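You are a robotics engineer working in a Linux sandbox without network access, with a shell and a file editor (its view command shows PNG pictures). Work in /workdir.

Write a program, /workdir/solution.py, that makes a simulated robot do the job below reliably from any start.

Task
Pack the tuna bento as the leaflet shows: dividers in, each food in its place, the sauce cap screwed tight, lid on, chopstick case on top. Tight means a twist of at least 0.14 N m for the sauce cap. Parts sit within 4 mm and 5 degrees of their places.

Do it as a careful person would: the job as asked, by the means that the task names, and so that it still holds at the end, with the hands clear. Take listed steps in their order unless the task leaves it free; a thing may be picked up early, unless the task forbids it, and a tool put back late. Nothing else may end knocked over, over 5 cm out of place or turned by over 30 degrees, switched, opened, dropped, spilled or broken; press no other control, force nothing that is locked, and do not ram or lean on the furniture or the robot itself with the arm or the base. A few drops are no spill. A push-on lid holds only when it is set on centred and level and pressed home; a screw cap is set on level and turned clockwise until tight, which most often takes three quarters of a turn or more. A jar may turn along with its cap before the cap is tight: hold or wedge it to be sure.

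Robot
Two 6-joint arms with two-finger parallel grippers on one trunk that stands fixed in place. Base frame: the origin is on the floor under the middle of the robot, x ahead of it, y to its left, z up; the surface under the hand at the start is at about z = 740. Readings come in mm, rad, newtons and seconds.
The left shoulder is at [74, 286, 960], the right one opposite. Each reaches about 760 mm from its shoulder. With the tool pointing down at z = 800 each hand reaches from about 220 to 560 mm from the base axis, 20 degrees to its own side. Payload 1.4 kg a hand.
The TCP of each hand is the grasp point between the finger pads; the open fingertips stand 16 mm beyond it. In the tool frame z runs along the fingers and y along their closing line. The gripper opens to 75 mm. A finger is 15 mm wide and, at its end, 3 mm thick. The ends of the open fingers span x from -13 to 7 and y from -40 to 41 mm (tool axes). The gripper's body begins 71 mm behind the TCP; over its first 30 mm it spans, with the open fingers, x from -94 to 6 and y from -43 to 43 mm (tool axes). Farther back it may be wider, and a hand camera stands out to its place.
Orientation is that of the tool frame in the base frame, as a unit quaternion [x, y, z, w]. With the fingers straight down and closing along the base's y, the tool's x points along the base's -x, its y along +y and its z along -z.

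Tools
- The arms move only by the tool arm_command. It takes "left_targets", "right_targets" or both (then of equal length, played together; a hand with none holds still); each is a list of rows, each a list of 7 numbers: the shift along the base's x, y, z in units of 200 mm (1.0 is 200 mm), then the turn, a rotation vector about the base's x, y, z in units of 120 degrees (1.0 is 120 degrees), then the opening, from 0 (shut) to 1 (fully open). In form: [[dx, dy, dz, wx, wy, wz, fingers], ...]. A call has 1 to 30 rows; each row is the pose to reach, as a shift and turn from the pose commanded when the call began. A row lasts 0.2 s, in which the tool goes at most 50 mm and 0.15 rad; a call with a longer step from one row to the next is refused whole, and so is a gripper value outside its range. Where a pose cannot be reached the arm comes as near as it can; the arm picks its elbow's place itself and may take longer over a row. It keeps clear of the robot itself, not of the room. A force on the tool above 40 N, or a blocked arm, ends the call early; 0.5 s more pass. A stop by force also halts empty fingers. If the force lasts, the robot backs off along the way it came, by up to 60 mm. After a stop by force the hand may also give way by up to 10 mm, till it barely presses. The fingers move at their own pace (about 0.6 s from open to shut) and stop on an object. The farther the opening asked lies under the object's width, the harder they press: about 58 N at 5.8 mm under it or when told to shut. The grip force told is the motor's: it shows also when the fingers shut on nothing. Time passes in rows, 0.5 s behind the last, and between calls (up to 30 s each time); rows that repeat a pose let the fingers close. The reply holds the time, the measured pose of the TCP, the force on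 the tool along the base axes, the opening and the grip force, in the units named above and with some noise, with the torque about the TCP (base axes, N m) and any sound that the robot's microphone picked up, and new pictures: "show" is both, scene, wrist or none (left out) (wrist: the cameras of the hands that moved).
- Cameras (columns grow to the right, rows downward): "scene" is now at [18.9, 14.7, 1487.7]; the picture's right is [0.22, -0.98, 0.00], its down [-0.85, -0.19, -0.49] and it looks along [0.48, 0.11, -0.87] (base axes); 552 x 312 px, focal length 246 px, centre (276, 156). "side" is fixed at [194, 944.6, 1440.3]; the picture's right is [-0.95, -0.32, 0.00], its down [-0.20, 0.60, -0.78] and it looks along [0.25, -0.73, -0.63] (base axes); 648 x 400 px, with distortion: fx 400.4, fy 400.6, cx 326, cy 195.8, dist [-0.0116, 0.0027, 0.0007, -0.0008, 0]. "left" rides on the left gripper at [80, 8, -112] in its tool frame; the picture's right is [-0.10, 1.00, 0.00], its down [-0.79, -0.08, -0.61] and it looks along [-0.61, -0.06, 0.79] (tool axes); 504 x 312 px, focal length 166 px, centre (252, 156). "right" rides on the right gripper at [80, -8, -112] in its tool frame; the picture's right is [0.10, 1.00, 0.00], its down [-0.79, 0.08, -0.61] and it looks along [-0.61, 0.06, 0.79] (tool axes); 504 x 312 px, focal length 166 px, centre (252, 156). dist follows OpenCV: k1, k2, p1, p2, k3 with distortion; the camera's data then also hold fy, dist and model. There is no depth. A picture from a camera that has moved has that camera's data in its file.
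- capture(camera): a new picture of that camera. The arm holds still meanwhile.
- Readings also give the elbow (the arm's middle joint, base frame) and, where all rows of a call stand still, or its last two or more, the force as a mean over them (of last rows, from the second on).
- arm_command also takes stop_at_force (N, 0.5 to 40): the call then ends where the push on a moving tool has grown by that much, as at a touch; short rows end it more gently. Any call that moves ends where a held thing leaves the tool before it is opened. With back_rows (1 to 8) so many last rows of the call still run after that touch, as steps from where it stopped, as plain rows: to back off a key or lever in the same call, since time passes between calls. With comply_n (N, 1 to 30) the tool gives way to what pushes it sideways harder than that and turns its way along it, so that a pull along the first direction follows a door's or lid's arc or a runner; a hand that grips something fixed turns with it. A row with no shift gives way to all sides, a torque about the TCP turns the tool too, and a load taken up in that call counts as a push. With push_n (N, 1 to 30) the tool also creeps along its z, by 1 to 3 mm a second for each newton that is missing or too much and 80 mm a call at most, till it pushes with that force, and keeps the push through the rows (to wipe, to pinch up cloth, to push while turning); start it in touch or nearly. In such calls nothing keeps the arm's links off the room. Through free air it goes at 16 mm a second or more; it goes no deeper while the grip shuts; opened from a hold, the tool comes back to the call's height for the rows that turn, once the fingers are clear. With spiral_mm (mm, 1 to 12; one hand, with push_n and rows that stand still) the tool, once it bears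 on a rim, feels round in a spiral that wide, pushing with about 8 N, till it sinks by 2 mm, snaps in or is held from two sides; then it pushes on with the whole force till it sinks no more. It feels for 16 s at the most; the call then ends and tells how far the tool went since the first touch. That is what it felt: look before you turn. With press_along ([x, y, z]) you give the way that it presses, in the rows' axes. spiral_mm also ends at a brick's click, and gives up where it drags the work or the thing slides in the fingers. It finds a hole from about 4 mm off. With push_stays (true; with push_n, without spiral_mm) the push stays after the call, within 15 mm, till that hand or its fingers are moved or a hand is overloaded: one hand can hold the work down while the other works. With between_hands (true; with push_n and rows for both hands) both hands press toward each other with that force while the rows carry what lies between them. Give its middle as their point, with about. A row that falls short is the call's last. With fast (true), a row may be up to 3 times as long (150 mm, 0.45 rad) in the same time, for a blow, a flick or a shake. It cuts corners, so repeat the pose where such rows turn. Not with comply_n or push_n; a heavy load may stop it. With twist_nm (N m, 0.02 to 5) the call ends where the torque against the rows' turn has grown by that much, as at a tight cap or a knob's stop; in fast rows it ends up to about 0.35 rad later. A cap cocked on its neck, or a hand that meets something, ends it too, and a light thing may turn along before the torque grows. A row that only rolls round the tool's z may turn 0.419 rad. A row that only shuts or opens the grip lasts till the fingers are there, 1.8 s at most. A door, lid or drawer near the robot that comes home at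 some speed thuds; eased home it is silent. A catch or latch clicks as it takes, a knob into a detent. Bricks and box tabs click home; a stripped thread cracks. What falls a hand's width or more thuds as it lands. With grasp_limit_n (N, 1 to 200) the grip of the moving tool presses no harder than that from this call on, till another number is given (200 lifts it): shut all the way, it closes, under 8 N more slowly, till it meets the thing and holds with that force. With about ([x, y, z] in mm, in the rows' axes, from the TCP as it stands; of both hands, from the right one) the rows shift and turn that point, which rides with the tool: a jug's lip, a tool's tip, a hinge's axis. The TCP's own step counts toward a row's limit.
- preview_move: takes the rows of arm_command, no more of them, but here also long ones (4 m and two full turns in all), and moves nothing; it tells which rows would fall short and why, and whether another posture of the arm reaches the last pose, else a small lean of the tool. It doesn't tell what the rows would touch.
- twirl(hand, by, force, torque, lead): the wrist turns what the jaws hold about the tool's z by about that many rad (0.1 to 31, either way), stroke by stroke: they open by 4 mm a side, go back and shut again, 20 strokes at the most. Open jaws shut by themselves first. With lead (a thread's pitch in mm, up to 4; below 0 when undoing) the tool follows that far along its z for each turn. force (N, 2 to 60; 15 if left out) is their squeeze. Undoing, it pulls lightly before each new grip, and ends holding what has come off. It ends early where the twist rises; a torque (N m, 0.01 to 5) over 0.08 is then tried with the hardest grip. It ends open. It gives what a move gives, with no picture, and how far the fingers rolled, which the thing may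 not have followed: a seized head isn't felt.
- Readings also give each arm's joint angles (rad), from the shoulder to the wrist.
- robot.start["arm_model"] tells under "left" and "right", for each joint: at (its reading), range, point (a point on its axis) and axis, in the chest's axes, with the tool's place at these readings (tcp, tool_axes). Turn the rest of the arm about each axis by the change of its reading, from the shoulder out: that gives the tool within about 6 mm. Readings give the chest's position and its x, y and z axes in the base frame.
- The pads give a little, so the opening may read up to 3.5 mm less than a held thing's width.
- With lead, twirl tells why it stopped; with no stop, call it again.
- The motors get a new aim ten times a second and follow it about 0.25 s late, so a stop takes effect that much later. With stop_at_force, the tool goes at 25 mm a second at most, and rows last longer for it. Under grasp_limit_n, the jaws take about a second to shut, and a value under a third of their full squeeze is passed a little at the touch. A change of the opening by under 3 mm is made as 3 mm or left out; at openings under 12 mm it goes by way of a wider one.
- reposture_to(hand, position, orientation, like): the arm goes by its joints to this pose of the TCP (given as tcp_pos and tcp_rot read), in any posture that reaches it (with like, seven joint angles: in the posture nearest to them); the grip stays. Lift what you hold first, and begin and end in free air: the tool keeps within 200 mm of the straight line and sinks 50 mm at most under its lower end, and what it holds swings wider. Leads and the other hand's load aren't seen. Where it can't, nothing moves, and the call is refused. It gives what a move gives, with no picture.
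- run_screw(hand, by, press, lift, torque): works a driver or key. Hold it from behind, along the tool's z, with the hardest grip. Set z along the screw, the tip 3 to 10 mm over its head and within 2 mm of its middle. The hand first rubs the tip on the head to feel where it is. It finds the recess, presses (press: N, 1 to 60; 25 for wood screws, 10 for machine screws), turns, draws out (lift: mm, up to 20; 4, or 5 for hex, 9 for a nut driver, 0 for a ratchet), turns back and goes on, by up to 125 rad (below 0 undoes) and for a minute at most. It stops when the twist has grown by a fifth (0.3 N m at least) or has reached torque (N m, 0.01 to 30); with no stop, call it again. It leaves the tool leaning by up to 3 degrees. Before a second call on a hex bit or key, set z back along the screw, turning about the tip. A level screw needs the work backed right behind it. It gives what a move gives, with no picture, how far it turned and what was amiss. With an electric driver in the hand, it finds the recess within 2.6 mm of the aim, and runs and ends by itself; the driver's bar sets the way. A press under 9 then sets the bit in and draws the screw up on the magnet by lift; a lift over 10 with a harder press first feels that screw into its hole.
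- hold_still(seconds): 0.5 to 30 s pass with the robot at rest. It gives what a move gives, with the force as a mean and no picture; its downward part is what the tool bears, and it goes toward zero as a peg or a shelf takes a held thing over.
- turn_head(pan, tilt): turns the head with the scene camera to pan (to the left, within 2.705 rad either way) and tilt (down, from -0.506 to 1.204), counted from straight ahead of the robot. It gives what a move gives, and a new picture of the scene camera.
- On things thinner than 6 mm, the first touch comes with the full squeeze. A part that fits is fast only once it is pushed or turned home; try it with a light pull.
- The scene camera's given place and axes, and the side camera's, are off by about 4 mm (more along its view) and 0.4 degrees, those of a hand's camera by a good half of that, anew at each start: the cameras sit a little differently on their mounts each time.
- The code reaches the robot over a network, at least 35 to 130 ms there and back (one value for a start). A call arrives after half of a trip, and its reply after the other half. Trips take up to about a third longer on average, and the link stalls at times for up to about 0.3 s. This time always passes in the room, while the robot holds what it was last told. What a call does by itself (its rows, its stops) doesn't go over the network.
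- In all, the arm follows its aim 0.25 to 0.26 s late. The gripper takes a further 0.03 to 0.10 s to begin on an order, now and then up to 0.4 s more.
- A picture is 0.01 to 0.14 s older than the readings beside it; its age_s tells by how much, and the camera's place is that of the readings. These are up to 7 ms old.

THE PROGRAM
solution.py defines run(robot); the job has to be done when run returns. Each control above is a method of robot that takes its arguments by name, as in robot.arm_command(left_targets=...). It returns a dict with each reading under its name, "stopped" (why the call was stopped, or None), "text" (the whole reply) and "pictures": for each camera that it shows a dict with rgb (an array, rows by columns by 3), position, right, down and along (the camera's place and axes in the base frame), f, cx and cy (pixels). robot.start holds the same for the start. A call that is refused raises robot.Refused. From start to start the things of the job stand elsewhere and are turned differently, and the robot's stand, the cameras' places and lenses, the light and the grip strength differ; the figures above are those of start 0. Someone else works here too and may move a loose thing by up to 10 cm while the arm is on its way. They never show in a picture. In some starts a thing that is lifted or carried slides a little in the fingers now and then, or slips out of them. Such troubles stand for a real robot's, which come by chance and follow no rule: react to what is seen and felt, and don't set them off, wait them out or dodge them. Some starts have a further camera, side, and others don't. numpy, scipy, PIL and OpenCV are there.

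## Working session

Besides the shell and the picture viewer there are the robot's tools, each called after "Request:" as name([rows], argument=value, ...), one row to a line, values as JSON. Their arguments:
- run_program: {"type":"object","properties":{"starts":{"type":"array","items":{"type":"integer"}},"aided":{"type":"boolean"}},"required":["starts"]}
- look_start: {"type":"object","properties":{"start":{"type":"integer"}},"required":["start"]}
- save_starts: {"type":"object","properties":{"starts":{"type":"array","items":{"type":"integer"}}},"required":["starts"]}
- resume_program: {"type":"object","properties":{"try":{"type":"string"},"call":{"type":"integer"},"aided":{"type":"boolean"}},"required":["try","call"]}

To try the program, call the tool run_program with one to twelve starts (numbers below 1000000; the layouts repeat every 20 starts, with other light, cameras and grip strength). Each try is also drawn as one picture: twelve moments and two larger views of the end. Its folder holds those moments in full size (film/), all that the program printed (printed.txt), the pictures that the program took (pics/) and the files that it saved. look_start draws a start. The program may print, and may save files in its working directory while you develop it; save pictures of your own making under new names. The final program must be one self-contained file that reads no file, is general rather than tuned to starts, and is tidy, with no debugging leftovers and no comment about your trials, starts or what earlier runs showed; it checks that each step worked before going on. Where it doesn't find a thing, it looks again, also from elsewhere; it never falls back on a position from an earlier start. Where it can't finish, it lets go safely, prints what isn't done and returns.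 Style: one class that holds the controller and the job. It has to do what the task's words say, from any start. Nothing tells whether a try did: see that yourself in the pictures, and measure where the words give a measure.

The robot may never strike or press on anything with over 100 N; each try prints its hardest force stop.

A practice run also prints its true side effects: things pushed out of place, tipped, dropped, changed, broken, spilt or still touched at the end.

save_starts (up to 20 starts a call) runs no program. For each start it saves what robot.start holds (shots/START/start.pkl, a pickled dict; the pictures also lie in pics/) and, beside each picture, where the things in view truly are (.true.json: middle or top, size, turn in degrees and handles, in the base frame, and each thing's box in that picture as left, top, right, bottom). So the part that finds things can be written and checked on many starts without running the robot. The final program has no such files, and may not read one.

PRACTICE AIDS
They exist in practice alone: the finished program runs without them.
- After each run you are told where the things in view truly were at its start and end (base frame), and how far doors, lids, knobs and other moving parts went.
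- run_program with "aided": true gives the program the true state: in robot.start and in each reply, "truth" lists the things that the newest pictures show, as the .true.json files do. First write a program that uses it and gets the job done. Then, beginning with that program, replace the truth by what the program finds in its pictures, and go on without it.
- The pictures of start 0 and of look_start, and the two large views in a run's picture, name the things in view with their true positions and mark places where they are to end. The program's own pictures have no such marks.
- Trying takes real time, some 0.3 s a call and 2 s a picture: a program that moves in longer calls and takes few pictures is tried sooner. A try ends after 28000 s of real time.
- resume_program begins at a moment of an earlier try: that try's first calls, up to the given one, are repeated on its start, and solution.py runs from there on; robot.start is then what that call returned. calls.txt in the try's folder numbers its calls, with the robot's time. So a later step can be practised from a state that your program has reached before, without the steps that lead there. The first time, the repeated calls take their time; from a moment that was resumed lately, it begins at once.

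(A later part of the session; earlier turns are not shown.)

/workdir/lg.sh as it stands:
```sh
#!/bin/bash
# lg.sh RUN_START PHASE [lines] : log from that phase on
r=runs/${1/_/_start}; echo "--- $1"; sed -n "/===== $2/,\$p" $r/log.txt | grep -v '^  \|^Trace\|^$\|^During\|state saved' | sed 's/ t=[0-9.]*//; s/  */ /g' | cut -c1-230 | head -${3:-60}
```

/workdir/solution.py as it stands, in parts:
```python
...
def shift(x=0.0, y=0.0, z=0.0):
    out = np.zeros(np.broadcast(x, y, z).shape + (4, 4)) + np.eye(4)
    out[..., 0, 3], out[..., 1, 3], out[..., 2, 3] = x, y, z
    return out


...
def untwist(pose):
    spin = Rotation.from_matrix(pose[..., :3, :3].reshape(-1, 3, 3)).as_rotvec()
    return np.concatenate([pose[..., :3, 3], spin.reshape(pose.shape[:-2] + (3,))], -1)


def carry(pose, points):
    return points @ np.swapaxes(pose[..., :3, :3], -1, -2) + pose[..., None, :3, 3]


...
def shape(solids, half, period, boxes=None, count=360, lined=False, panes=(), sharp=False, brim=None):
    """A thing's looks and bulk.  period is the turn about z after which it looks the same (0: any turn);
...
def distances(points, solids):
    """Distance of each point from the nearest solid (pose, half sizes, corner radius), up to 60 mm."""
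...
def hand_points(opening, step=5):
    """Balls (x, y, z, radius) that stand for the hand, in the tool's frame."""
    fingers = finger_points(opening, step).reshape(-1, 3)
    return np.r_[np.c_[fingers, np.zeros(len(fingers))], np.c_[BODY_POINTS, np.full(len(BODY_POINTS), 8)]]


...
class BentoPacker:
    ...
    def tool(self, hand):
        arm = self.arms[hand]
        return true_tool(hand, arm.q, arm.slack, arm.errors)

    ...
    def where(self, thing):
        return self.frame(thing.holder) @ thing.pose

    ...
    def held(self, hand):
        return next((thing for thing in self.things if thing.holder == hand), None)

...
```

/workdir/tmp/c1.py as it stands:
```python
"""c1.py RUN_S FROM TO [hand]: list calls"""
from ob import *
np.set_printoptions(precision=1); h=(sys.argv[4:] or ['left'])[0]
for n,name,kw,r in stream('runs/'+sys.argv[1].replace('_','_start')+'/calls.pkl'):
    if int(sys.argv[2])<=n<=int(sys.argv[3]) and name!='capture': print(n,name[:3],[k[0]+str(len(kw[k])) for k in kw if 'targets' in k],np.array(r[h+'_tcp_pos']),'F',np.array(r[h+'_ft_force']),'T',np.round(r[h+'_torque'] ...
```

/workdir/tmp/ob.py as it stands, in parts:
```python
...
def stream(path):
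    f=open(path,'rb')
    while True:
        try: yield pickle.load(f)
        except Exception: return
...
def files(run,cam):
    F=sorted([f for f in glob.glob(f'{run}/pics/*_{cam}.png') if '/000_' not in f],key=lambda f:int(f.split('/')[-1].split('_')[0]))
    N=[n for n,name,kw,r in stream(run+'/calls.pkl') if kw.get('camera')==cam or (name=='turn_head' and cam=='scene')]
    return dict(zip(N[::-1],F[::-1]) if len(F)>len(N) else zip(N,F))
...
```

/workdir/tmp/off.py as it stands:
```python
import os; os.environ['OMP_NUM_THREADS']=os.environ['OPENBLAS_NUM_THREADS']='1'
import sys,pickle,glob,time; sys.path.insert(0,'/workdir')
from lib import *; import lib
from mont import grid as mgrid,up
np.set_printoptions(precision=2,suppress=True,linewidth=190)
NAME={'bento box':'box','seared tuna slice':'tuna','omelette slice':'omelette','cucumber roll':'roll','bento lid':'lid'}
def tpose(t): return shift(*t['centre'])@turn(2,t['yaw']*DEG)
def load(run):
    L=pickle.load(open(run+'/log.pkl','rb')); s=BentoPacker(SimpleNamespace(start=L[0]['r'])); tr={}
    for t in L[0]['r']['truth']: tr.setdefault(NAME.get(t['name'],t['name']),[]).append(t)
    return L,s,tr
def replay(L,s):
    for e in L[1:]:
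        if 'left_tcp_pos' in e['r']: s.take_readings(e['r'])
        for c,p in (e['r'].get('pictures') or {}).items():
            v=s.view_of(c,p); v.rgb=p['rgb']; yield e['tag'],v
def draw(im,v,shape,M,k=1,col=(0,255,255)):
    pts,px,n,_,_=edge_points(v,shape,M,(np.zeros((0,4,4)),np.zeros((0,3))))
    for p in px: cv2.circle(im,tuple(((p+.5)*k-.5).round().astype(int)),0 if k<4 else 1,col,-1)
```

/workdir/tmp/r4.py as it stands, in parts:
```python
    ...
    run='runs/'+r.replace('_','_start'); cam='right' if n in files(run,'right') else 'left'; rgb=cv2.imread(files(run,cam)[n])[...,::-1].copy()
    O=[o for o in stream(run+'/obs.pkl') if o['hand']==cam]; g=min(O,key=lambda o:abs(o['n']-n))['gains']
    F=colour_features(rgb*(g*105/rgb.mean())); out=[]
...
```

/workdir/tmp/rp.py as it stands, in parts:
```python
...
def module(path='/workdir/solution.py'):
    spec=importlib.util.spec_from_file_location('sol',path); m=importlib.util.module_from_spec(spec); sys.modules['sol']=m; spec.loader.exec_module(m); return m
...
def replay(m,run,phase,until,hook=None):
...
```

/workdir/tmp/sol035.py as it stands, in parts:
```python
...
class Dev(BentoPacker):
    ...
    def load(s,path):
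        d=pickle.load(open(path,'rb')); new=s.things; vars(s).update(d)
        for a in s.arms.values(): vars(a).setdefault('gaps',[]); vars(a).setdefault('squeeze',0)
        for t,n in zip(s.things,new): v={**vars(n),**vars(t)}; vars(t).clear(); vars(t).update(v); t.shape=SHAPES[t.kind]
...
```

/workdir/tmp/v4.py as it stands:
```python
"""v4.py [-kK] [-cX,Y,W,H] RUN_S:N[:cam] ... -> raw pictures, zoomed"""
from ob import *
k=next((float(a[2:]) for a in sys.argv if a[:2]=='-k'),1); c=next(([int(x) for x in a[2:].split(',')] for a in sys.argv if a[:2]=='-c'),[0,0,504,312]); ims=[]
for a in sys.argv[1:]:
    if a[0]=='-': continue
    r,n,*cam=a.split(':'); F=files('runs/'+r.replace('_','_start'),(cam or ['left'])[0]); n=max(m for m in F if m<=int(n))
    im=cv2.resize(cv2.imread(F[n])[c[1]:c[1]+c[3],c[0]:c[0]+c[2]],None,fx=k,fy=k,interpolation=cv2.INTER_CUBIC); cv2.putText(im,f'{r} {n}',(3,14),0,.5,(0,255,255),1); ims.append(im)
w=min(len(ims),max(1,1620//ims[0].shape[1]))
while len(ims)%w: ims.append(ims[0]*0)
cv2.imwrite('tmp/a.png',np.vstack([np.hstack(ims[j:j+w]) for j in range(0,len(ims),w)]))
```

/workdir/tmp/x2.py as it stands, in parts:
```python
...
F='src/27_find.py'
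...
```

```bash
cd /workdir; ./lg.sh 036_12 cap 62 | cut -c1-190; ./lg.sh 036_15 rice 40 | cut -c1-190
```

```text
--- 036_12
[832] ===== cap
[832] PICK cap right [ 428.3 -207.1 755.7] tilt 0 tool tilt 0 askew 0 open 59/39 cost 0.2/0.7 -> [359.6 9.7 754.8] yaw -15 tilt 0
[840] grasp miss [ 1. -0.8 -0.1 0.2 -0. 0.1] width 38.0 force 45.2
[850] PICK cap left [358.8 9.4 754.8] tilt 0 tool tilt 0 askew 0 open 59/39 cost 0.5/0.5 -> [449.6 314.1 793.6] yaw -76 tilt 0
[861] grasp miss [ 0.4 0.6 1.2 -0. -0.1 -0.1] width 37.8 force 42.4
[866] SEES POT True [-78.7 43.9 -3. ] -0.22 0.61
[880] TURN cap 18 [ 1.7 -1.7 -2. ] [ 1.5 -1.8 -3.4] F11 [-1. 1.4 1.1] F-3
[883] see pot box FAILED -0.68 0.29
[883] see pot box FAILED -0.20 0.30
[883] see pot box FAILED 0.01 0.42
[883] see pot box FAILED 0.14 0.41
[883] SEES POT False [-78.7 43.9 -3. ] 0.14 0.41
[889] TURN closed pot 41 [ 0.2 0. 46.4] [ 0.4 2.3 -3.3] F13 [-0.1 0.2 -2.3] F-3
[915] HOLD POT 34.6
[917] arm_command {'stopped': 'stopped in row 3 (left hand): the torque grew by the amount asked; the commanded pose is now the measured one'}
[918] REFUSED reposture_to it found no way there; nothing moved
[920] REFUSED reposture_to it found no way there; nothing moved
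[923] HOLD POT 34.4
[928] HOLD POT 36.5
[951] HOLD POT 34.6
[956] HOLD POT 35.1
[958] arm_command {'stopped': 'stopped in row 4 (left hand): the torque grew by the amount asked; the commanded pose is now the measured one'}
[960] arm_command {'stopped': 'stopped in row 3 (left hand): the torque grew by the amount asked; the commanded pose is now the measured one'}
[968] see divided box FAILED 0.68 0.27
[968] see divided box FAILED 0.70 0.27
cap: the divided box is not where it was
[968] setback 1
[974] look for divided box [472.1 403.2 777.3] 140 from 968 0.00 
[974] table views
[996] table views
[1025] see divided box FAILED 0.52 0.38
[1025] see divided box FAILED 0.34 0.39
[1025] look for divided box [472.5 402.7 777.4] 30 from 1020 0.00 tilt 0
cap: the divided box is not to be found
[1025] setback 2
[1025] table views
[1053] look for divided box [470.6 411. 777.2] 30 from 1047 0.00 
[1057] look for divided box [464.3 435.3 776.9] 30 from 1053 0.00 
[1061] see divided box FAILED 0.43 0.37
[1061] see divided box FAILED 0.40 0.40
[1061] look for divided box [469.4 383.4 777.5] 30 from 1057 0.00 tilt 0
[1061] table views
[1089] look for divided box [470.6 402.3 777.6] 30 from 1083 0.00 
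[1093] look for divided box [443.6 401.8 777.5] 30 from 1089 0.00 
cap: the divided box is not to be found
[1093] setback 3
[1093] table views
[1097] see lid FAILED 0.58 0.77
[1120] see divided box FAILED 0.18 0.46
[1120] see divided box FAILED 0.08 0.29
[1120] look for divided box [471.5 411.1 777.5] 30 from 1114 0.00 tilt 0
[1120] table views
cap: the divided box is not to be found
[1144] setback 4
[1144] table views
KeyError: 'too many sweeps'
--- 036_15
[556] ===== rice
placing the rice ball: no hand can take the rice ball
[556] setback 1
[561] look for rice ball [704.8 21.4 754.5] 30 from 556 0.65 tilt 0
placing the rice ball: no hand can take the rice ball
[561] setback 2
[565] look for rice ball [702.8 22.2 754.7] 30 from 561 0.63 tilt 0
[565] PICK rice ball left [703.6 21.4 754.6] tilt 0 tool tilt 48 askew 16 open 41/31 cost 7.2/9.8 -> [429.5 -19.2 767.2] yaw 89 tilt 6
[580] see rice ball FAILED 0.11 0.53
[582] grasp miss [ 3.3 0.4 0.5 2.7 -1.7 3.3] width 39.9 force 0.2
placing the rice ball: the fingers did not close on the rice ball as they should
[582] setback 3
[589] look for rice ball [702.6 21.9 754.7] 30 from 583 0.70 tilt 0
[595] look for rice ball [643.5 -88.3 764.7] 30 from 589 0.65 tilt 0
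placing the rice ball: no hand can take the rice ball
[595] setback 4
[602] look for rice ball [718.8 15.5 754.5] 30 from 595 0.67 tilt 0
placing the rice ball: no hand can take the rice ball
[602] setback 5
[607] look for rice ball [718.9 15.5 754.6] 30 from 602 0.69 tilt 0
placing the rice ball: no hand can take the rice ball
[607] setback 6
RuntimeError: no hand can take the rice ball
KeyError: 'too many setbacks'
```

```bash
cd /workdir; python tmp/v4.py -k0.8 036_12:905 036_12:916:right 036_12:925 036_12:930 036_12:957:right 036_12:968 036_12:971 036_12:974
```

```text
(no output)
```

View /workdir/tmp/a.png

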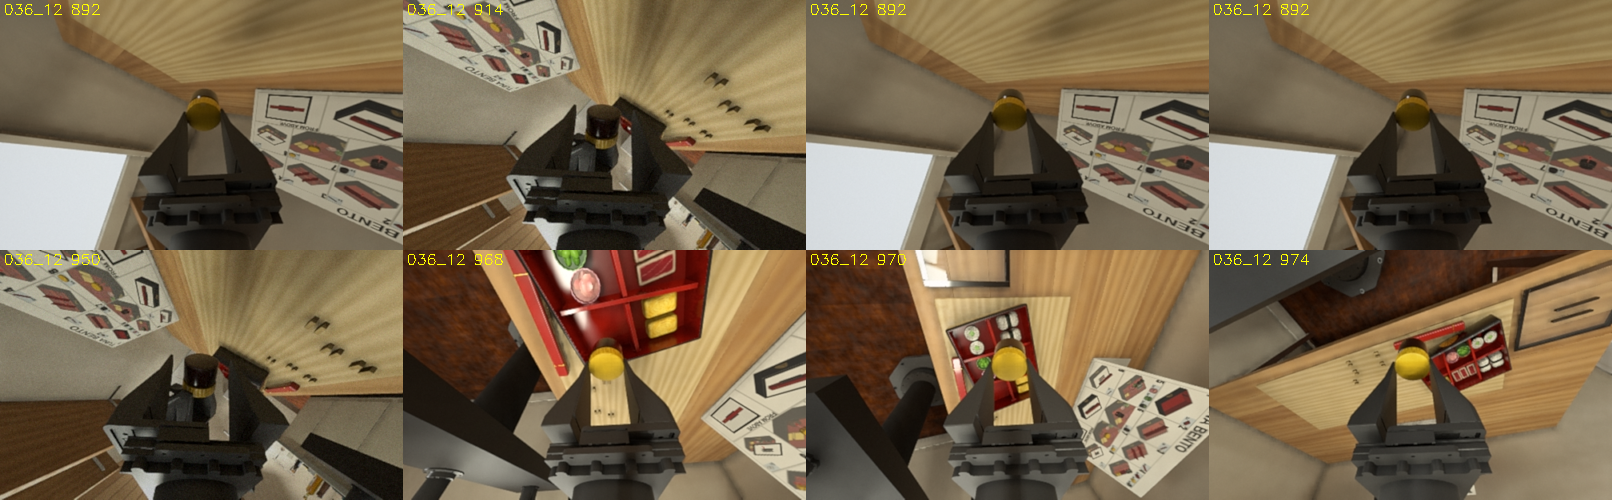

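```bash
cd /workdir; ./lg.sh 036_12 dividers 40 | cut -c1-170 | grep -v PICK; grep -c . runs/036_start12/log.txt; grep 'SITS\|=====' runs/036_start12/log.txt | cut -c1-100 | awk '{print $1,$3,$4}' | tr '\n' ' '; python tmp/v4.py -k0.8 036_12:231 036_12:369 036_12:470 036_12:629 036_12:736 036_12:830 036_12:866 036_12:883
```

```text
--- 036_12
[138] ===== dividers
[149] grasp miss [-0.2 0.1 0.3 -0. -0. -0.2] width 4.2 force 56.6
[162] height 20.2 [-0.6 0.2 20.1 -0.1 0. -0.2] [ 0.6 -0.6 2.2]
[164] height 6.4 [-0.6 0.2 6.2 -0.2 0.1 -0.1] [ 0. -0.8 2.2]
[166] height -0.6 [-0.2 0.1 -0.6 -0.3 0. -0.1] [-0.7 -1.6 10.5]
[168] height 1.3 [-0.3 0.2 1.2 -0.2 0.1 -0.1] [-1.6 -0.7 -2.2]
[168] release [-0.3 0.2 1.2 -0.2 0.1 -0.1] width 4.2 true [-1. 0. 2.] yaw 0 tilt 0
[182] grasp miss [-1. 1.5 -0.5 -0.5 -0.6 0.1] width 4.2 force 57.5
[193] height 21.2 [-0.2 1.2 21.2 -0.2 0. -0.1] [ 0.3 -0.6 2.4]
[195] height 6.8 [-0.2 1.2 6.8 -0.1 -0. -0.1] [ 0.3 -0.5 2.5]
[197] height -1.1 [-0.5 1.2 -1.2 -0.1 0.1 -0.1] [-0.4 -0.6 10.2]
[199] height -0.4 [-0.1 1.1 -0.4 -0.1 0. -0. ] [-0.1 -0.9 -2.7]
[199] release [-0.1 1.1 -0.4 -0.1 0. -0. ] width 4.2 true [-1. 1. 0.] yaw 0 tilt 0
[210] grasp miss [ 1.1 -0.8 -0.3 0.3 0.3 -0.1] width 4.2 force 56.6
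[221] height 21.4 [-0. 2.3 21.2 0.3 -0.1 -0.1] [0.1 0.6 2.3]
[223] height 5.4 [ 0.1 1.3 5.1 -0. 0.2 -0.1] [1. 0.6 2. ]
[225] height -0.0 [-0.3 1.2 -0.4 -0. 0.3 -0.1] [0.4 0.5 9.5]
[227] height 2.1 [ 0.3 1.5 2.1 -0.1 0. -0.1] [-0.8 -0.4 -2.4]
[227] release [ 0.3 1.5 2.1 -0.1 0. -0.1] width 4.2 true [-0. 1. 2.] yaw 0 tilt 0
[229] ===== fan
[231] ===== tuna
[239] grasp miss [ 1. -0.1 1.6 0.5 -0.1 0. ] width 40.3 force 7.3
[255] release [ 0.7 -1.1 4.5 -0.4 -0.1 -0.1] width 41.4 true [1. 2. 6.] yaw 0 tilt 1
[259] SITS tuna [-0.2 1.6 -0. ] yaw -0.1 tilt 0.0 true [1. 2. 0.] yaw 0 tilt 0
[268] grasp miss [-0.2 -1.3 0.6 0.3 -0. 0.1] width 21.0 force 5.8
[294] grasp miss [-1.2 0.4 -0.6 -0.1 -0.9 -0.2] width 42.0 force 6.4
[314] release [-0. 0.1 0.5 0. -0. -0.1] width 42.0 true [1. 1. 0.] yaw 0 tilt 0
[318] SITS tuna [-0.1 0.2 0. ] yaw -0.0 tilt 0.0 true [1. 1. 0.] yaw 0 tilt 0
[329] grasp miss [ 0.5 0.1 -0.7 0.2 -0.1 0.2] width 21.0 force 6.0
[350] grasp miss [ 0.8 -0.7 1.5 0.3 0. 0. ] width 42.2 force 6.3
[363] release [ 0.2 -1.1 3.8 -0.4 0.1 0.1] width 42.2 true [2. 2. 4.] yaw 0 tilt 1
[367] SITS tuna [0.8 0. 0. ] yaw 0.4 tilt 0.0 true [2. 1. 0.] yaw 0 tilt 0
270
[0] ===== survey [57] ===== box [138] ===== dividers [229] ===== fan [231] ===== tuna [259] SITS tuna [318] SITS tuna [367] SITS tuna [369] SITS tuna [371] SITS tuna [371] ===== omelette [419] SITS omelette [421] SITS tuna [470] SITS omelette [472] SITS omelette [472] ===== rice [561] SITS rice [627] SITS rice [629] SITS tuna [631] SITS rice [631] ===== cups [682] SITS ginger [736] SITS bean [738] SITS ginger [738] ===== rolls [768] SITS roll [795] SITS roll [797] SITS bean [799] SITS roll [799] ===== pot [832] SITS pot [832] ===== cap s.say('=====',name); phases(s)[name](); s.save(name); 
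```

View /workdir/tmp/a.png

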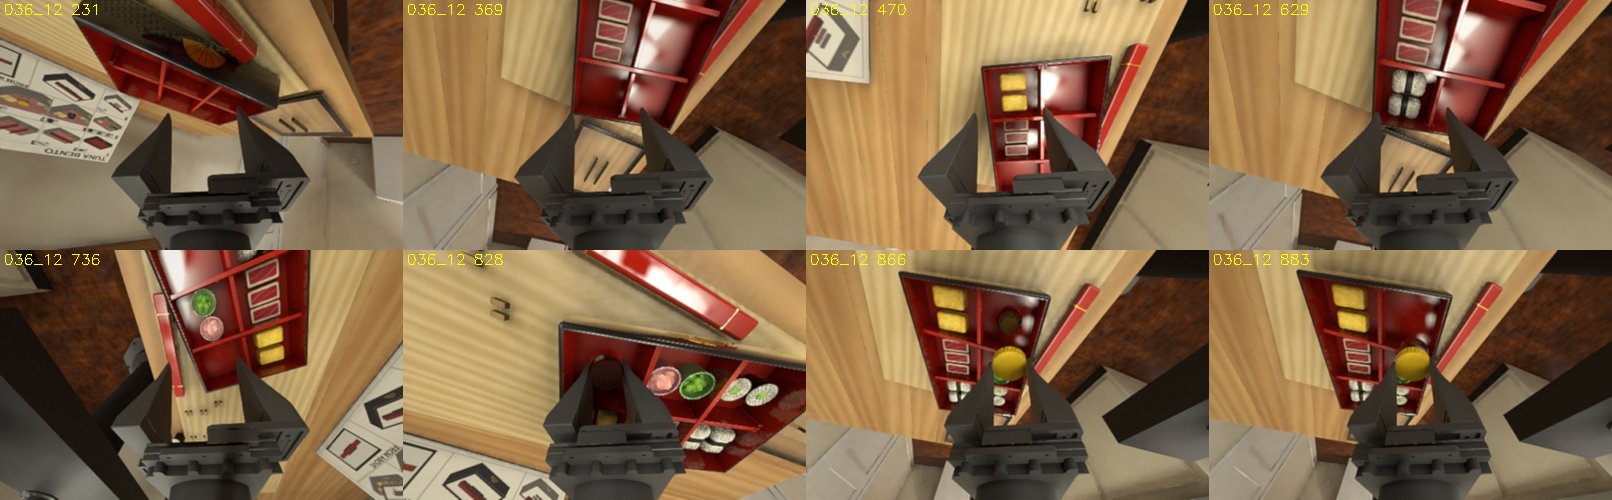

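```bash
cd /workdir; cat tmp/ob.py | head -30; cat > tmp/b1.py <<'EOF'
"""b1.py RUN_S N N ... -> box seen from above (plane of the dividers' tops) at the box observations nearest to these calls"""
from ob import *
import json
run='runs/'+sys.argv[1].replace('_','_start'); O=[o for o in stream(run+'/obs.pkl') if 'box' in o['kind'] and o['hand']=='left']; F=files(run,'left'); T=[]
for a in sys.argv[2:]:
    o=min(O,key=lambda o:abs(o['n']-int(a))-.1*(o['ok']>0)); j=json.load(open(F[o['n']][:-3]+'json')); im=cv2.imread(F[o['n']]); k=1.45
    x,y=np.meshgrid(np.arange(-138,138,1/k),np.arange(100,-100,-1/k)); P=np.stack([x,y,x*0+16.5,x*0+1],-1)@o['M1'].T; uv=(P[...,:2]/P[...,2:3]*j['f']+[j['cx']-.5,j['cy']-.5]).astype(np.float32)
    t=cv2.remap(im,uv[...,0],uv[...,1],cv2.INTER_CUBIC)
    for xx in(-40.2,40.2):
        for yy in range(-80,81,20): cv2.circle(t,(int((xx+138)*k),int((100-yy)*k)),1,(255,255,0),-1)
    cv2.putText(t,'%d %.2f'%(o['n'],o['stats'][1]),(3,14),0,.5,(0,255,255),1); T.append(t)
while len(T)%4: T.append(T[0]*0)
cv2.imwrite('tmp/a.png',np.vstack([np.hstack(T[j:j+4]) for j in range(0,len(T),4)]))
EOF
python tmp/b1.py 036_12 259 421 470 629 682 736 768 799 832 866 883 968
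```

```text
from off import *
import json
def stream(path):
    f=open(path,'rb')
    while True:
        try: yield pickle.load(f)
        except Exception: return
def rundir(r): return sorted(glob.glob(f'runs/{r}*'))[0]
def pic(run,n,cam):
    j=json.load(open(f'{run}/pics/{n:03d}_{cam}.json')); j=j.get('camera',j); j['rgb']=cv2.imread(f'{run}/pics/{n:03d}_{cam}.png')[...,::-1].copy(); return j
import functools
@functools.cache
def files(run,cam):
    F=sorted([f for f in glob.glob(f'{run}/pics/*_{cam}.png') if '/000_' not in f],key=lambda f:int(f.split('/')[-1].split('_')[0]))
    N=[n for n,name,kw,r in stream(run+'/calls.pkl') if kw.get('camera')==cam or (name=='turn_head' and cam=='scene')]
    return dict(zip(N[::-1],F[::-1]) if len(F)>len(N) else zip(N,F))
def oview(run,o):
    rgb=cv2.imread(files(run,o['hand'])[o['n']])[...,::-1].copy()
    v=make_view(dict(rgb=rgb,position=[0,0,0],right=[1,0,0],down=[0,1,0],along=[0,0,1],f=166.2,cx=252,cy=156)); develop(v,rgb,np.ones(3) if o['gains'] is None else o['gains']); v.hand=o['hand']; v.rgb=rgb; mask_hand(v,o['width']); return v
def show(run,o,k=2,crop=None,Ms=('M0','M1')):
    v=oview(run,o); im=up(v.rgb,k); sh=SHAPES[o['kind']]
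    for M,c in zip(Ms,((0,0,255),(0,255,255))): draw(im,v,sh,o[M] if isinstance(M,str) else M,k,c)
    if crop:
        u,w=np.clip(project(v,o['M1'][:3,3]),crop,[504-crop,312-crop]).astype(int); im=im[(w-crop)*k:(w+crop)*k,(u-crop)*k:(u+crop)*k].copy()
    cv2.putText(im,f"{run[-6:]} {o['n']} {'ok' if o['ok'] else 'FAIL'}",(3,14),0,.5,(255,255,0),1); return im
```

View /workdir/tmp/a.png

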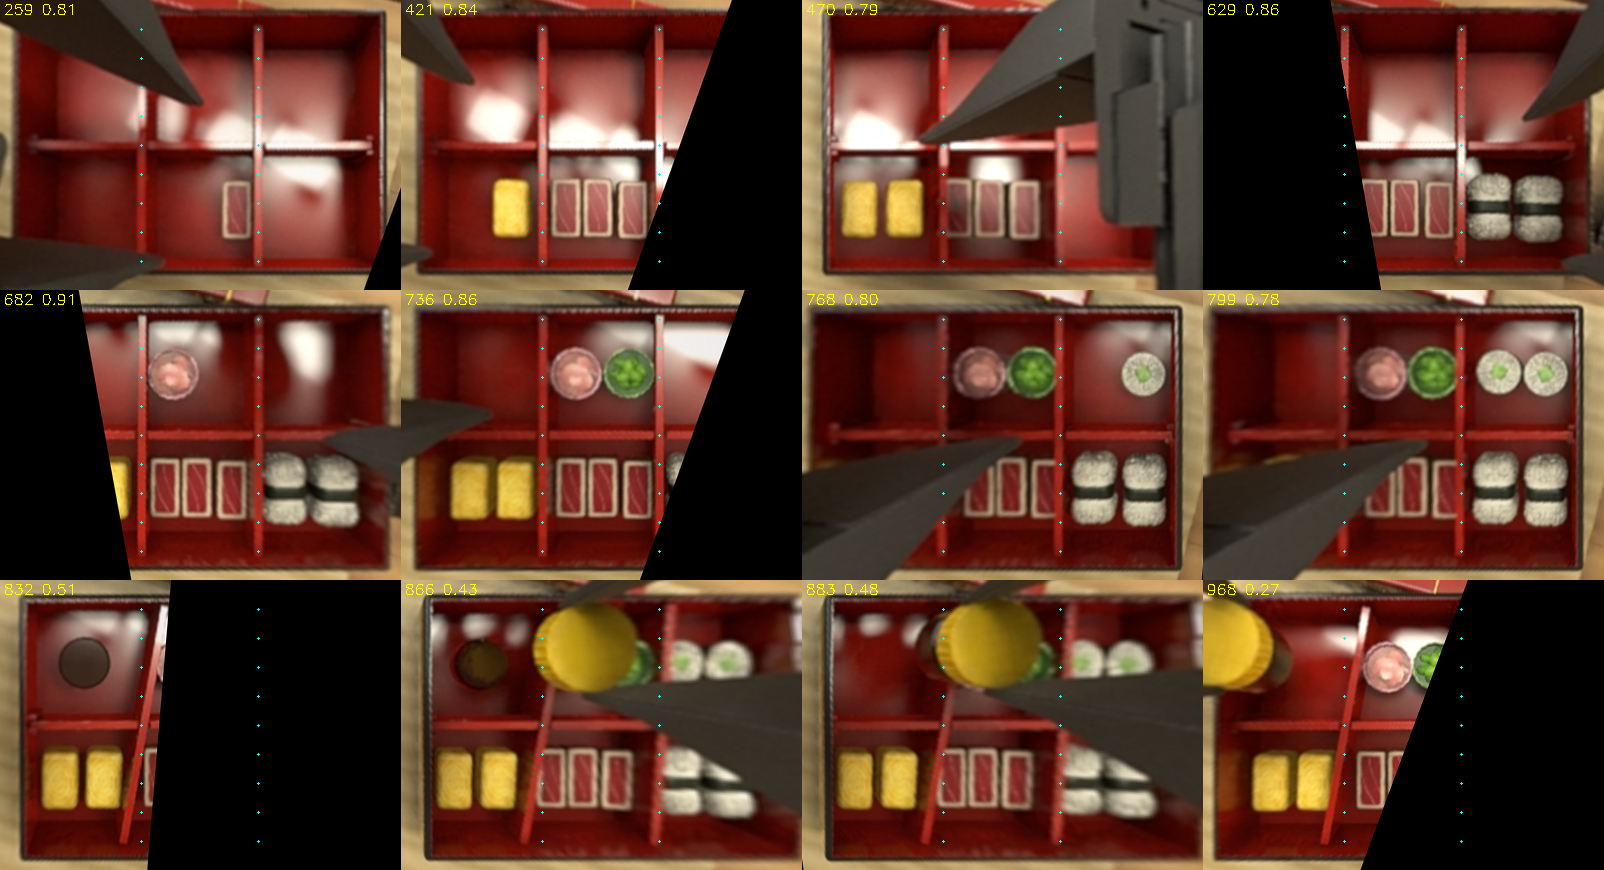

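```bash
cd /workdir; ./lg.sh 036_12 pot 8 | cut -c1-200; python tmp/c1.py 036_12 812 832 left 2>&1 | cut -c1-170; python tmp/v4.py -k0.8 036_12:816 036_12:819 036_12:821 036_12:823 036_12:825 036_12:826 036_12:828 036_12:832; cat src/00_head.py src/18_grips.py
```

```text
--- 036_12
[799] ===== pot
[799] PICK pot left [ 389.3 -135.3 764.7] tilt 0 tool tilt 8 askew 0 open 56/36 cost 1.7/2.2 -> [449.3 314.4 774.3] yaw 29 tilt 0
[816] grasp miss [ 1.6 -1.9 -0.9 0.5 0.3 0.1] width 35.1 force 10.0
[828] release [ 0. 1. 3.9 0.2 -0.3 -0.1] width 35.1 
[832] SITS pot [-0.8 -0.2 -0. ] yaw 0.0 tilt 0.4 
[832] ===== cap
[832] PICK cap right [ 428.3 -207.1 755.7] tilt 0 tool tilt 0 askew 0 open 59/39 cost 0.2/0.7 -> [359.6 9.7 754.8] yaw -15 tilt 0
[840] grasp miss [ 1. -0.8 -0.1 0.2 -0. 0.1] width 38.0 force 45.2
812 arm ['l3'] [ 395.4 -137.9  776.4] F [-8.5  8.8  0.9] T [0.08, 0.0, -0.04] w 56.1 q6 1.85
813 arm ['l3'] [ 393.9 -136.6  777.6] F [-4.6  4.2  0.2] T [0.02, -0.08, -0.06] w 56.1 q6 1.85
814 arm ['l3'] [ 391.7 -133.3  774.6] F [ 1.  -1.7  1.8] T [-0.05, -0.01, -0.02] w 56.1 q6 1.85
816 arm ['l3'] [ 391.4 -131.8  772.9] F [-1.4  0.1  2.4] T [0.06, -0.03, -0.05] w 35.1 q6 1.85
817 arm ['l8'] [ 391.4 -129.7  828.1] F [-6.2  6.4  0.2] T [-0.11, -0.02, 0.0] w 35.1 q6 1.85
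818 arm ['l27'] [450.  320.5 841.4] F [ 9.3  0.1 -1.2] T [-0.02, 0.09, 0.06] w 35.1 q6 0.39
820 arm ['l5'] [450.2 319.  817.4] F [ 0.9 -0.4  2.7] T [-0.01, 0.04, 0.06] w 35.1 q6 0.39
822 arm ['l3'] [450.  316.7 817.8] F [1.6 0.9 0.9] T [0.08, -0.03, -0.08] w 35.1 q6 0.39
823 arm ['l1'] [450.  316.6 817.8] F [-1.1  0.3  0.3] T [0.02, -0.05, -0.07] w 35.1 q6 0.39
825 arm ['l7'] [450.6 317.7 788.4] F [0.  0.1 2.7] T [-0.09, 0.05, -0.04] w 35.1 q6 0.39
827 arm ['l4'] [450.1 316.9 783. ] F [1.1 1.3 3.3] T [-0.05, 0.0, -0.05] w 35.1 q6 0.39
829 arm ['l3'] [448.4 316.5 783.1] F [-2.   0.3  4.1] T [0.02, -0.05, -0.05] w 48.9 q6 0.39
830 arm ['l8'] [446.8 316.9 839.3] F [-0.2  0.2 -3.4] T [-0.04, -0.07, 0.01] w 48.9 q6 0.39
831 arm ['l21'] [458.4 254.3 880.9] F [ 9.3 -2.  -0.2] T [-0.06, 0.0, 0.06] w 75.0 q6 -1.05
"""Packs the tuna bento as its leaflet shows.

The left arm assembles; the right arm hands it the things that lie beyond its reach.  The arms' readings
are a few degrees off, so one Kalman filter estimates their errors together with the places of all things,
from the edges of known shapes in the hand cameras' pictures.  Lengths are in mm, angles in rad.
"""
from contextlib import suppress
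from itertools import islice
from types import SimpleNamespace

import cv2
import numpy as np
from numpy.linalg import inv, norm
from scipy.spatial.transform import Rotation

DEG = np.pi / 180
TABLE_Z, BOARD_Z = 740.0, 750.0
BOARD_HALF = np.array([161.4, 441, 5])


# ---------------------------------------------------------------- rigid poses (4 x 4, any leading axes)

def shift(x=0.0, y=0.0, z=0.0):
    out = np.zeros(np.broadcast(x, y, z).shape + (4, 4)) + np.eye(4)
    out[..., 0, 3], out[..., 1, 3], out[..., 2, 3] = x, y, z
    return out


def turn(axis, angle):
    a, b = (axis + 1) % 3, (axis + 2) % 3
    out = np.zeros(np.shape(angle) + (4, 4)) + np.eye(4)
    out[..., a, a] = out[..., b, b] = np.cos(angle)
    out[..., b, a], out[..., a, b] = np.sin(angle), -np.sin(angle)
    return out


def twist(step):
    """The pose for a shift and a rotation vector."""
    step = np.array(step, float)
    out = shift(step[..., 0], step[..., 1], step[..., 2])
    spin = Rotation.from_rotvec(step[..., 3:].reshape(-1, 3))
    out[..., :3, :3] = spin.as_matrix().reshape(step.shape[:-1] + (3, 3))
    return out


def untwist(pose):
    spin = Rotation.from_matrix(pose[..., :3, :3].reshape(-1, 3, 3)).as_rotvec()
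    return np.concatenate([pose[..., :3, 3], spin.reshape(pose.shape[:-2] + (3,))], -1)


def carry(pose, points):
    return points @ np.swapaxes(pose[..., :3, :3], -1, -2) + pose[..., None, :3, 3]


def unit(vectors):
    return vectors / (norm(vectors, axis=-1, keepdims=True) + 1e-9)


def yaw_of(pose):
    return np.arctan2(pose[..., 1, 0] - pose[..., 0, 1], pose[..., 0, 0] + pose[..., 1, 1])


def tilt_of(pose):
    return np.arccos(np.clip(pose[..., 2, 2], -1, 1))


def wrap(angle, period=2 * np.pi):
    return (angle + period / 2) % period - period / 2


def grid(*axes):
    """All combinations of the axes' values, one flat array for each axis."""
    return [values.ravel() for values in np.meshgrid(*axes, indexing='ij')]


# ---------------------------------------------------------------- grips and places

HOVER = 55.0
FINE = np.array([1.0, 1.0, 1.5, 0.02, 0.02, 0.02])
PITCHES = np.array([-45, -35, -25, -16, -8, 0, 8, 16, 25, 33, 40, 45, 48]) * DEG
# Where things are taken if not across their middle: x, y, z, the hand's heading, width, depth of the tips, cost.
HANDLES = {
    'box': [(0, y, 20, heading, 4.6, 16, 0) for y in (-85.8, 85.8) for heading in (0, 180)]
    + [(x, y, 20, heading, 4.6, 16, 0.8) for x in (-121.5, 121.5) for y in (-25, 25) for heading in (90, 270)],
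    'divided box': [(0, y, 20, heading, 4.6, 16, 0) for y in (-85.8, 85.8) for heading in (0, 180)],
    'long divider': [(34, 0, 13, 180, 5, 16, 0), (-34, 0, 13, 0, 5, 16, 0)],
    'short divider': [(x, 0, 13, heading, 5, 16, 0.5 * ((x > 0) == (heading == 0)))
                      for x in (-24, 24) for heading in (0, 180)],
    'lid': [(0, 0, 5, heading, 33, 3.5, 0) for heading in (0, 180)]
    + [(0, y, 5, heading, 3.6, 3.5, 3) for y in (-14.7, 14.7) for heading in (0, 180)],
    'case': [(side * x, 0, 0, heading, 22, 4, cost) for side, heading in ((1, 0), (-1, 180))
             for x, cost in ((0, 0), (60, 0.5), (85, 1.4), (-60, 1.7), (-85, 2.4))],
    'closed pot': [(0, 0, 12, heading, 38.8, 3.5, 0) for heading in range(0, 360, 15)],
}
SQUEEZE = {'box': 58, 'divided box': 58, 'long divider': 58, 'short divider': 58, 'lid': 30, 'case': 25, 'pot': 15,
           'cap': 45, 'closed pot': 30}
SOFT_SQUEEZE = 3.5
CAPPED = ('cap', 'closed pot')
# Things that look the same on their side, and the width below which they lie so between the pads.
NARROW = {'rice ball': 29.85, 'omelette': 24.0}
# The leaflet's places: x to the right and y to the back for someone who faces the gold fan, and the turn.
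PLACES = {'long divider': [(0, 0, 0)], 'short divider': [(-40.2, 0, 90), (40.2, 0, 90)],
          'tuna': [(-24.5, 43, 0), (24.5, 43, 0), (0, 43, 0)], 'omelette': [(64, 43, 0), (98, 43, 0)],
          'rice ball': [(-99, 43, 0), (-63, 43, 0)], 'ginger cup': [(18.75, -43, 0)], 'bean cup': [(-18.75, -43, 0)],
          'roll': [(-99, -43, 0), (-63, -43, 0)], 'pot': [(81, -43, 0)], 'lid': [(0, 0, 0)], 'case': [(0, 0, 0)]}
# The left arm's joint angles at which it shows the pot to the right hand, and the twist that it gives the cap.
SHOWING, TIGHT = np.array([-0.35, 0.52, 1.7, 0.15, -0.55, 0]), 0.2


def resting_frame(shape, pose):
    """The turn, in a thing's own frame, whose z is the axis that points most nearly up."""
    up = pose[2, :3]
    if abs(up[2]) > norm(up[:2]):
        return turn(1, np.pi * (up[2] < 0))
    heading = np.arctan2(up[1], up[0])
    return turn(2, np.round(heading / (np.pi / 2)) * np.pi / 2 if shape.period else heading) @ turn(1, np.pi / 2)


def levelled(shape, pose):
    """The pose set level on the side that is lowest, with the middle at z = 0, and the middle's height over that side."""
    rest = resting_frame(shape, pose)
    level = shift(*pose[:2, 3]) @ turn(2, yaw_of(pose @ rest)) @ inv(rest)
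    return level, abs(level[2, :3]) @ shape.half if shape.period else shape.half[2 * int(abs(level[2, 2]) > 0.5)]


def handles(kind, pose):
    """Where a thing that lies like this can be taken: poses in its frame whose y is the closing line, and for
    each the width, the depth of the fingertips, the cost, and how far along and up the grip may be shifted."""
    shape = SHAPES[kind]
    rest = resting_frame(shape, pose) if shape.small else np.eye(4)
    half = abs(rest[:3, :3].T) @ shape.half if shape.period else np.roll(shape.half, int(abs(rest[2, 2]) < 0.5))
    circular = not shape.period and abs(rest[2, 2]) > 0.5
    if kind in HANDLES and (shape.period or circular):
        rows = [row + (0, 0) for row in HANDLES[kind]]
    else:
        deepest = max(half[2] - 4.5, 3)
        rows = [(0, 0, 0, heading, 2 * half[int(heading % 180 == 0)], depth, 0.1 * (deepest - depth),
                 max(half[int(heading % 180 > 0)] - 9, 0) * (not circular), 0.3 * half[2])
                for heading in range(0, 360, 15 if circular else 90) for depth in {deepest, 3, 0.5}]
    x, y, z, heading, *figures = np.array(rows).T
    return rest @ shift(x, y, z) @ turn(2, heading * DEG), np.array(figures).T


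def grip_poses(anchors, figures, draws):
    """The tool's poses for grips at these handles, the same once the pads have set the thing straight between
    them, and their costs.  A draw is pitch, skew, incline and the shares of the shifts along and up."""
    (_, depth, cost, along, rise), (pitch, skew, incline, *shares) = figures.T, draws.T
    corner = (7 * abs(np.sin(pitch)) - depth * (1 - np.cos(pitch))).clip(0) * (rise == 0)
    along, rise = along * shares[0], rise * shares[1]
    anchors, hand = anchors @ shift(along, 0, rise + corner), turn(1, pitch) @ FLIP @ shift(2.5, 0, depth - 16)
    return (anchors @ turn(2, skew) @ turn(0, incline) @ hand, anchors @ turn(0, incline / 2 * (rise > 0)) @ hand,
            cost + 1.2 * abs(pitch) + 4 * abs(skew) + 4 * abs(incline) + 0.06 * abs(along) + 0.15 * rise)


def backed(tools, distance):
    """The tool's poses drawn upward by this distance, in the plane of its fingers."""
    way = unit([0, 0, 1] - tools[..., :3, 1] * tools[..., 2:3, 1]) * np.asarray(distance)[..., None]
    return shift(*np.moveaxis(way, -1, 0)) @ tools



def either_way(poses, costs):
    """The goals for a large thing that may have these poses or be turned end for end."""
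    return lambda grip: (np.r_[poses, poses @ turn(2, np.pi)], np.r_[costs, costs])
```

```bash
cd /workdir; python tmp/v4.py -k1.6 -c130,20,250,200 036_12:819 036_12:821 036_12:824 036_12:826 036_12:828 036_12:832; sed -n 1,55p src/16_room.py
```

```text
# ---------------------------------------------------------------- distances

def distances(points, solids):
    """Distance of each point from the nearest solid (pose, half sizes, corner radius), up to 60 mm."""
    flat = points.reshape(-1, 3).astype(np.float32)
    least, low, high = np.full(len(flat), 60.0), flat.min(0, initial=1e4), flat.max(0, initial=-1e4)
    for pose, half, corner in solids:
        middle, extent = pose[:3, 3], abs(pose[:3, :3]) @ half + 60
        if (middle - extent < high).all() and (middle + extent > low).all():
            near = np.flatnonzero(abs(flat[:, 2] - middle[2]) < extent[2])
            near = near[(abs(flat[near, :2] - middle[:2]) < extent[:2]).all(1)]
            x, y, z = (abs((flat[near] - middle) @ pose[:3, :3]) - half + [corner, corner, 0]).T
            side = np.hypot(x.clip(0), y.clip(0)) + np.minimum(np.maximum(x, y), 0) - corner
            gap = np.hypot(side.clip(0), z.clip(0)) + np.minimum(np.maximum(side, z), 0)
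            least[near] = np.minimum(least[near], gap)
    return least.reshape(points.shape[:-1])


def hand_points(opening, step=5):
    """Balls (x, y, z, radius) that stand for the hand, in the tool's frame."""
    fingers = finger_points(opening, step).reshape(-1, 3)
    return np.r_[np.c_[fingers, np.zeros(len(fingers))], np.c_[BODY_POINTS, np.full(len(BODY_POINTS), 8)]]


def opened(balls, openings):
    """The points of a shut hand's balls, with the fingers moved to each of these openings."""
    sides = np.repeat([1, -1, 0], [(len(balls) - len(BODY_POINTS)) // 2] * 2 + [len(BODY_POINTS)])
    return balls[:, :3] + sides[:, None] * [0, 0.5, 0] * openings[..., None, None]


def corner_points(shape, step=12):
    """Points along the edges of the shape's bulk."""
    x, y, z = shape.half
    if not shape.period:
        angle, height = grid(np.arange(16) * np.pi / 8, [-z, z])
        return np.c_[x * np.cos(angle), x * np.sin(angle), height]
    points = np.c_[tuple(grid(*(np.linspace(-1, 1, int(2 * half / step) + 2) for half in shape.half)))]
    return points[(abs(points) == 1).sum(1) >= 2] * shape.half


def straight(start, goal, step, slow=True):
    """Poses along a straight way, at most step mm apart, closer together towards the end."""
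    way = untwist(inv(start) @ goal)
    count = max(norm(way[:3]) / step, norm(way[3:]) * 250 / step, 1)
    share = np.linspace(0, 1, int(count) + 2)[1:]
    return start @ twist((share * (1.6 - 0.6 * share) if slow else share)[:, None] * way)


def in_sight(hand, tools, points):
    """Which points the hand's camera sees beside the open fingers, at each of the tool's poses."""
    seen = carry(inv(tools @ CAMERA_MOUNT[hand]), points)
    u, v = np.moveaxis(seen[..., :2] / seen[..., 2:].clip(1), -1, 0)
    return (abs(u) < 1.3) & (abs(v) < 0.8) & ((v < -0.22) | (abs(u) > 0.8 + v) | (abs(u) < 0.1) & (v < 0.1))
```

View /workdir/tmp/a.png

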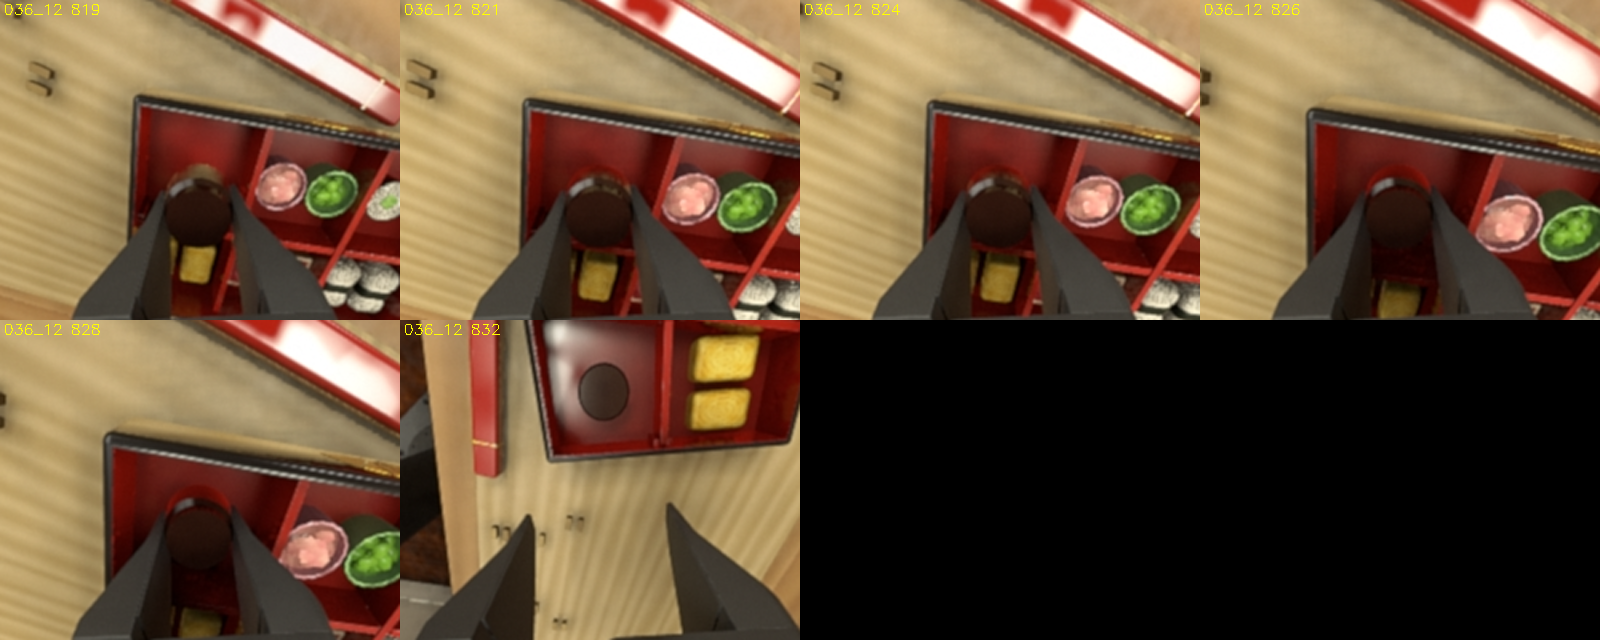

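```bash
cd /workdir; grep -n -B3 -A14 'def finger_points' src/05_arm.py; grep -n -A12 'def solids' src/*.py | cut -d- -f3-; cat > tmp/r2.py <<'EOF'
from rp import *
m=module('/workdir/runs/036_start12/solution.py')
def hook(s):
    old=s.release
    def rel(h,goal,holder,sw):
        th=s.held(h); T=s.tool(h); print('tool in box',m.untwist(np.linalg.inv(s.where(s.box))@T@m.FLIP)*m.U)
        for w in(35,38,43,49,55):
            P=m.carry(T,m.hand_points(w)[:,:3]); print(w,[(t.kind,round(m.distances(P,[(s.where(t)@m.shift(*b[0]),b[1],0) for b in t.shape.boxes]).min(),1)) for t in [s.box]+s.dividers])
        old(h,goal,holder,sw)
    s.release=rel
s=replay(m,'036_12','pot',831,hook)
EOF
python tmp/r2.py | tail -9
```

```text
81-    return CAMERA_MOUNT[hand] @ twist(errors[..., 24:30])
82-
83-
84:def finger_points(opening, step):
85-    """Points on the edges of both fingers, in the tool's frame."""
86-    height = np.r_[np.arange(0, 48, step), 48, 60, 73, 87]
87-    front = np.interp(height, [0, 8, 16, 29, 43, 87], [-8, -11, -14, -22, -35, -78])
88-    rear = np.interp(height, [0, 8, 16], [4, 6, 7])
89-    thick = np.interp(height, [0, 12, 43, 87], [3, 3.7, 10, 21])
90-    half = opening / 2 + 0 * height
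91-    lines = [(front, half), (front, half + 3), ((front + rear) / 2, half + thick), (rear, half + thick), (rear, half)]
92-    one = np.vstack([np.c_[x, y, 16 - height] for x, y in lines])
93-    return np.stack([one, one * [1, -1, 1]])
94-
95-
96-BODY_POINTS = np.vstack([np.c_[tuple(grid(np.linspace(-94, 6, 6), np.linspace(-46, 46, 5), [-71, -101]))],
97-                         np.c_[tuple(grid([-84, -44, -4], [-40, 0, 40], [-140, -180, -220]))],
98-                         np.c_[tuple(grid([30, 55, 75], [-22, 0, 22], [-104, -150]))],
src/30_plan.py:3:    def solids(self, without=(), floor=True, room=True):
        solids = self.fixtures + self.floors * floor if room else []
        for thing in self.known(without):
            if thing.holder not in SIDE and not (thing.holder == 'box' and self.box in without):
                pose, shape = self.where(thing), thing.shape
                corner = 0 if shape.period else shape.half[0]
                solids += [(pose @ shift(*middle), half, corner) for middle, half in [*shape.boxes, *shape.panes]]
        return solids

    def clearance(self, tools, balls, without=(), floor=True):
        return (distances(carry(tools, balls[:, :3]), self.solids(without, floor)) - balls[:, 3]).min(-1)

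    def held(self, hand):
[799] t=0 PICK pot left [ 389.3 -135.3  764.7] tilt 0 tool tilt 8 askew 0 open 56/36 cost 1.7/2.2 -> [449.3 314.4 774.3] yaw 29 tilt 0
[816] t=1350  grasp miss [ 1.6 -1.9 -0.9  0.5  0.3  0.1] width 35.1 force 10.0
tool in box [-80.2  42.    5.    4.8   6.4 -75. ]
35 [('divided box', np.float64(5.5)), ('long divider', np.float64(6.6)), ('short divider', np.float64(60.0)), ('short divider', np.float64(10.7))]
38 [('divided box', np.float64(5.5)), ('long divider', np.float64(6.3)), ('short divider', np.float64(60.0)), ('short divider', np.float64(9.3))]
43 [('divided box', np.float64(5.5)), ('long divider', np.float64(5.8)), ('short divider', np.float64(60.0)), ('short divider', np.float64(7.2))]
49 [('divided box', np.float64(5.5)), ('long divider', np.float64(5.3)), ('short divider', np.float64(60.0)), ('short divider', np.float64(4.4))]
55 [('divided box', np.float64(3.5)), ('long divider', np.float64(4.8)), ('short divider', np.float64(60.0)), ('short divider', np.float64(1.7))]
[828] t=1366  release [ 0.   1.   3.9  0.2 -0.3 -0.1] width 35.1 
```

```bash
cd /workdir; python tmp/b1.py 036_12 799 807 819 821 824 826 828 832; python tmp/c1.py 036_12 799 812 left 2>&1 | cut -c1-130
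```

```text
800 arm ['l30'] [ 400.8 -114.3  831. ] F [-8.5  7.3 -0.2] T [0.02, -0.08, -0.06] w 56.1 q6 1.67
801 arm ['l5'] [ 388.9 -140.   828.7] F [-0.9  1.1  1.3] T [0.02, -0.06, -0.07] w 56.1 q6 1.85
804 arm ['l5'] [ 389.7 -136.6  804.6] F [ 4.9 -4.8 -0.5] T [0.06, -0.01, -0.06] w 56.1 q6 1.86
806 arm ['l7'] [ 393.2 -136.8  778.9] F [ 0.1 -0.3  2.3] T [0.02, 0.07, -0.02] w 56.1 q6 1.86
809 arm ['l3'] [ 390.2 -132.9  769.9] F [ 3.2 -4.4  4.6] T [0.04, -0.14, 0.03] w 55.9 q6 1.86
810 arm ['l3'] [ 390.2 -132.5  770. ] F [-5.3  4.8  1.1] T [-0.09, -0.05, 0.06] w 56.1 q6 1.85
811 arm ['l3'] [ 393.4 -132.8  773.2] F [-8.7  8.   1.3] T [-0.08, 0.01, 0.06] w 56.1 q6 1.85
812 arm ['l3'] [ 395.4 -137.9  776.4] F [-8.5  8.8  0.9] T [0.08, 0.0, -0.04] w 56.1 q6 1.85
```

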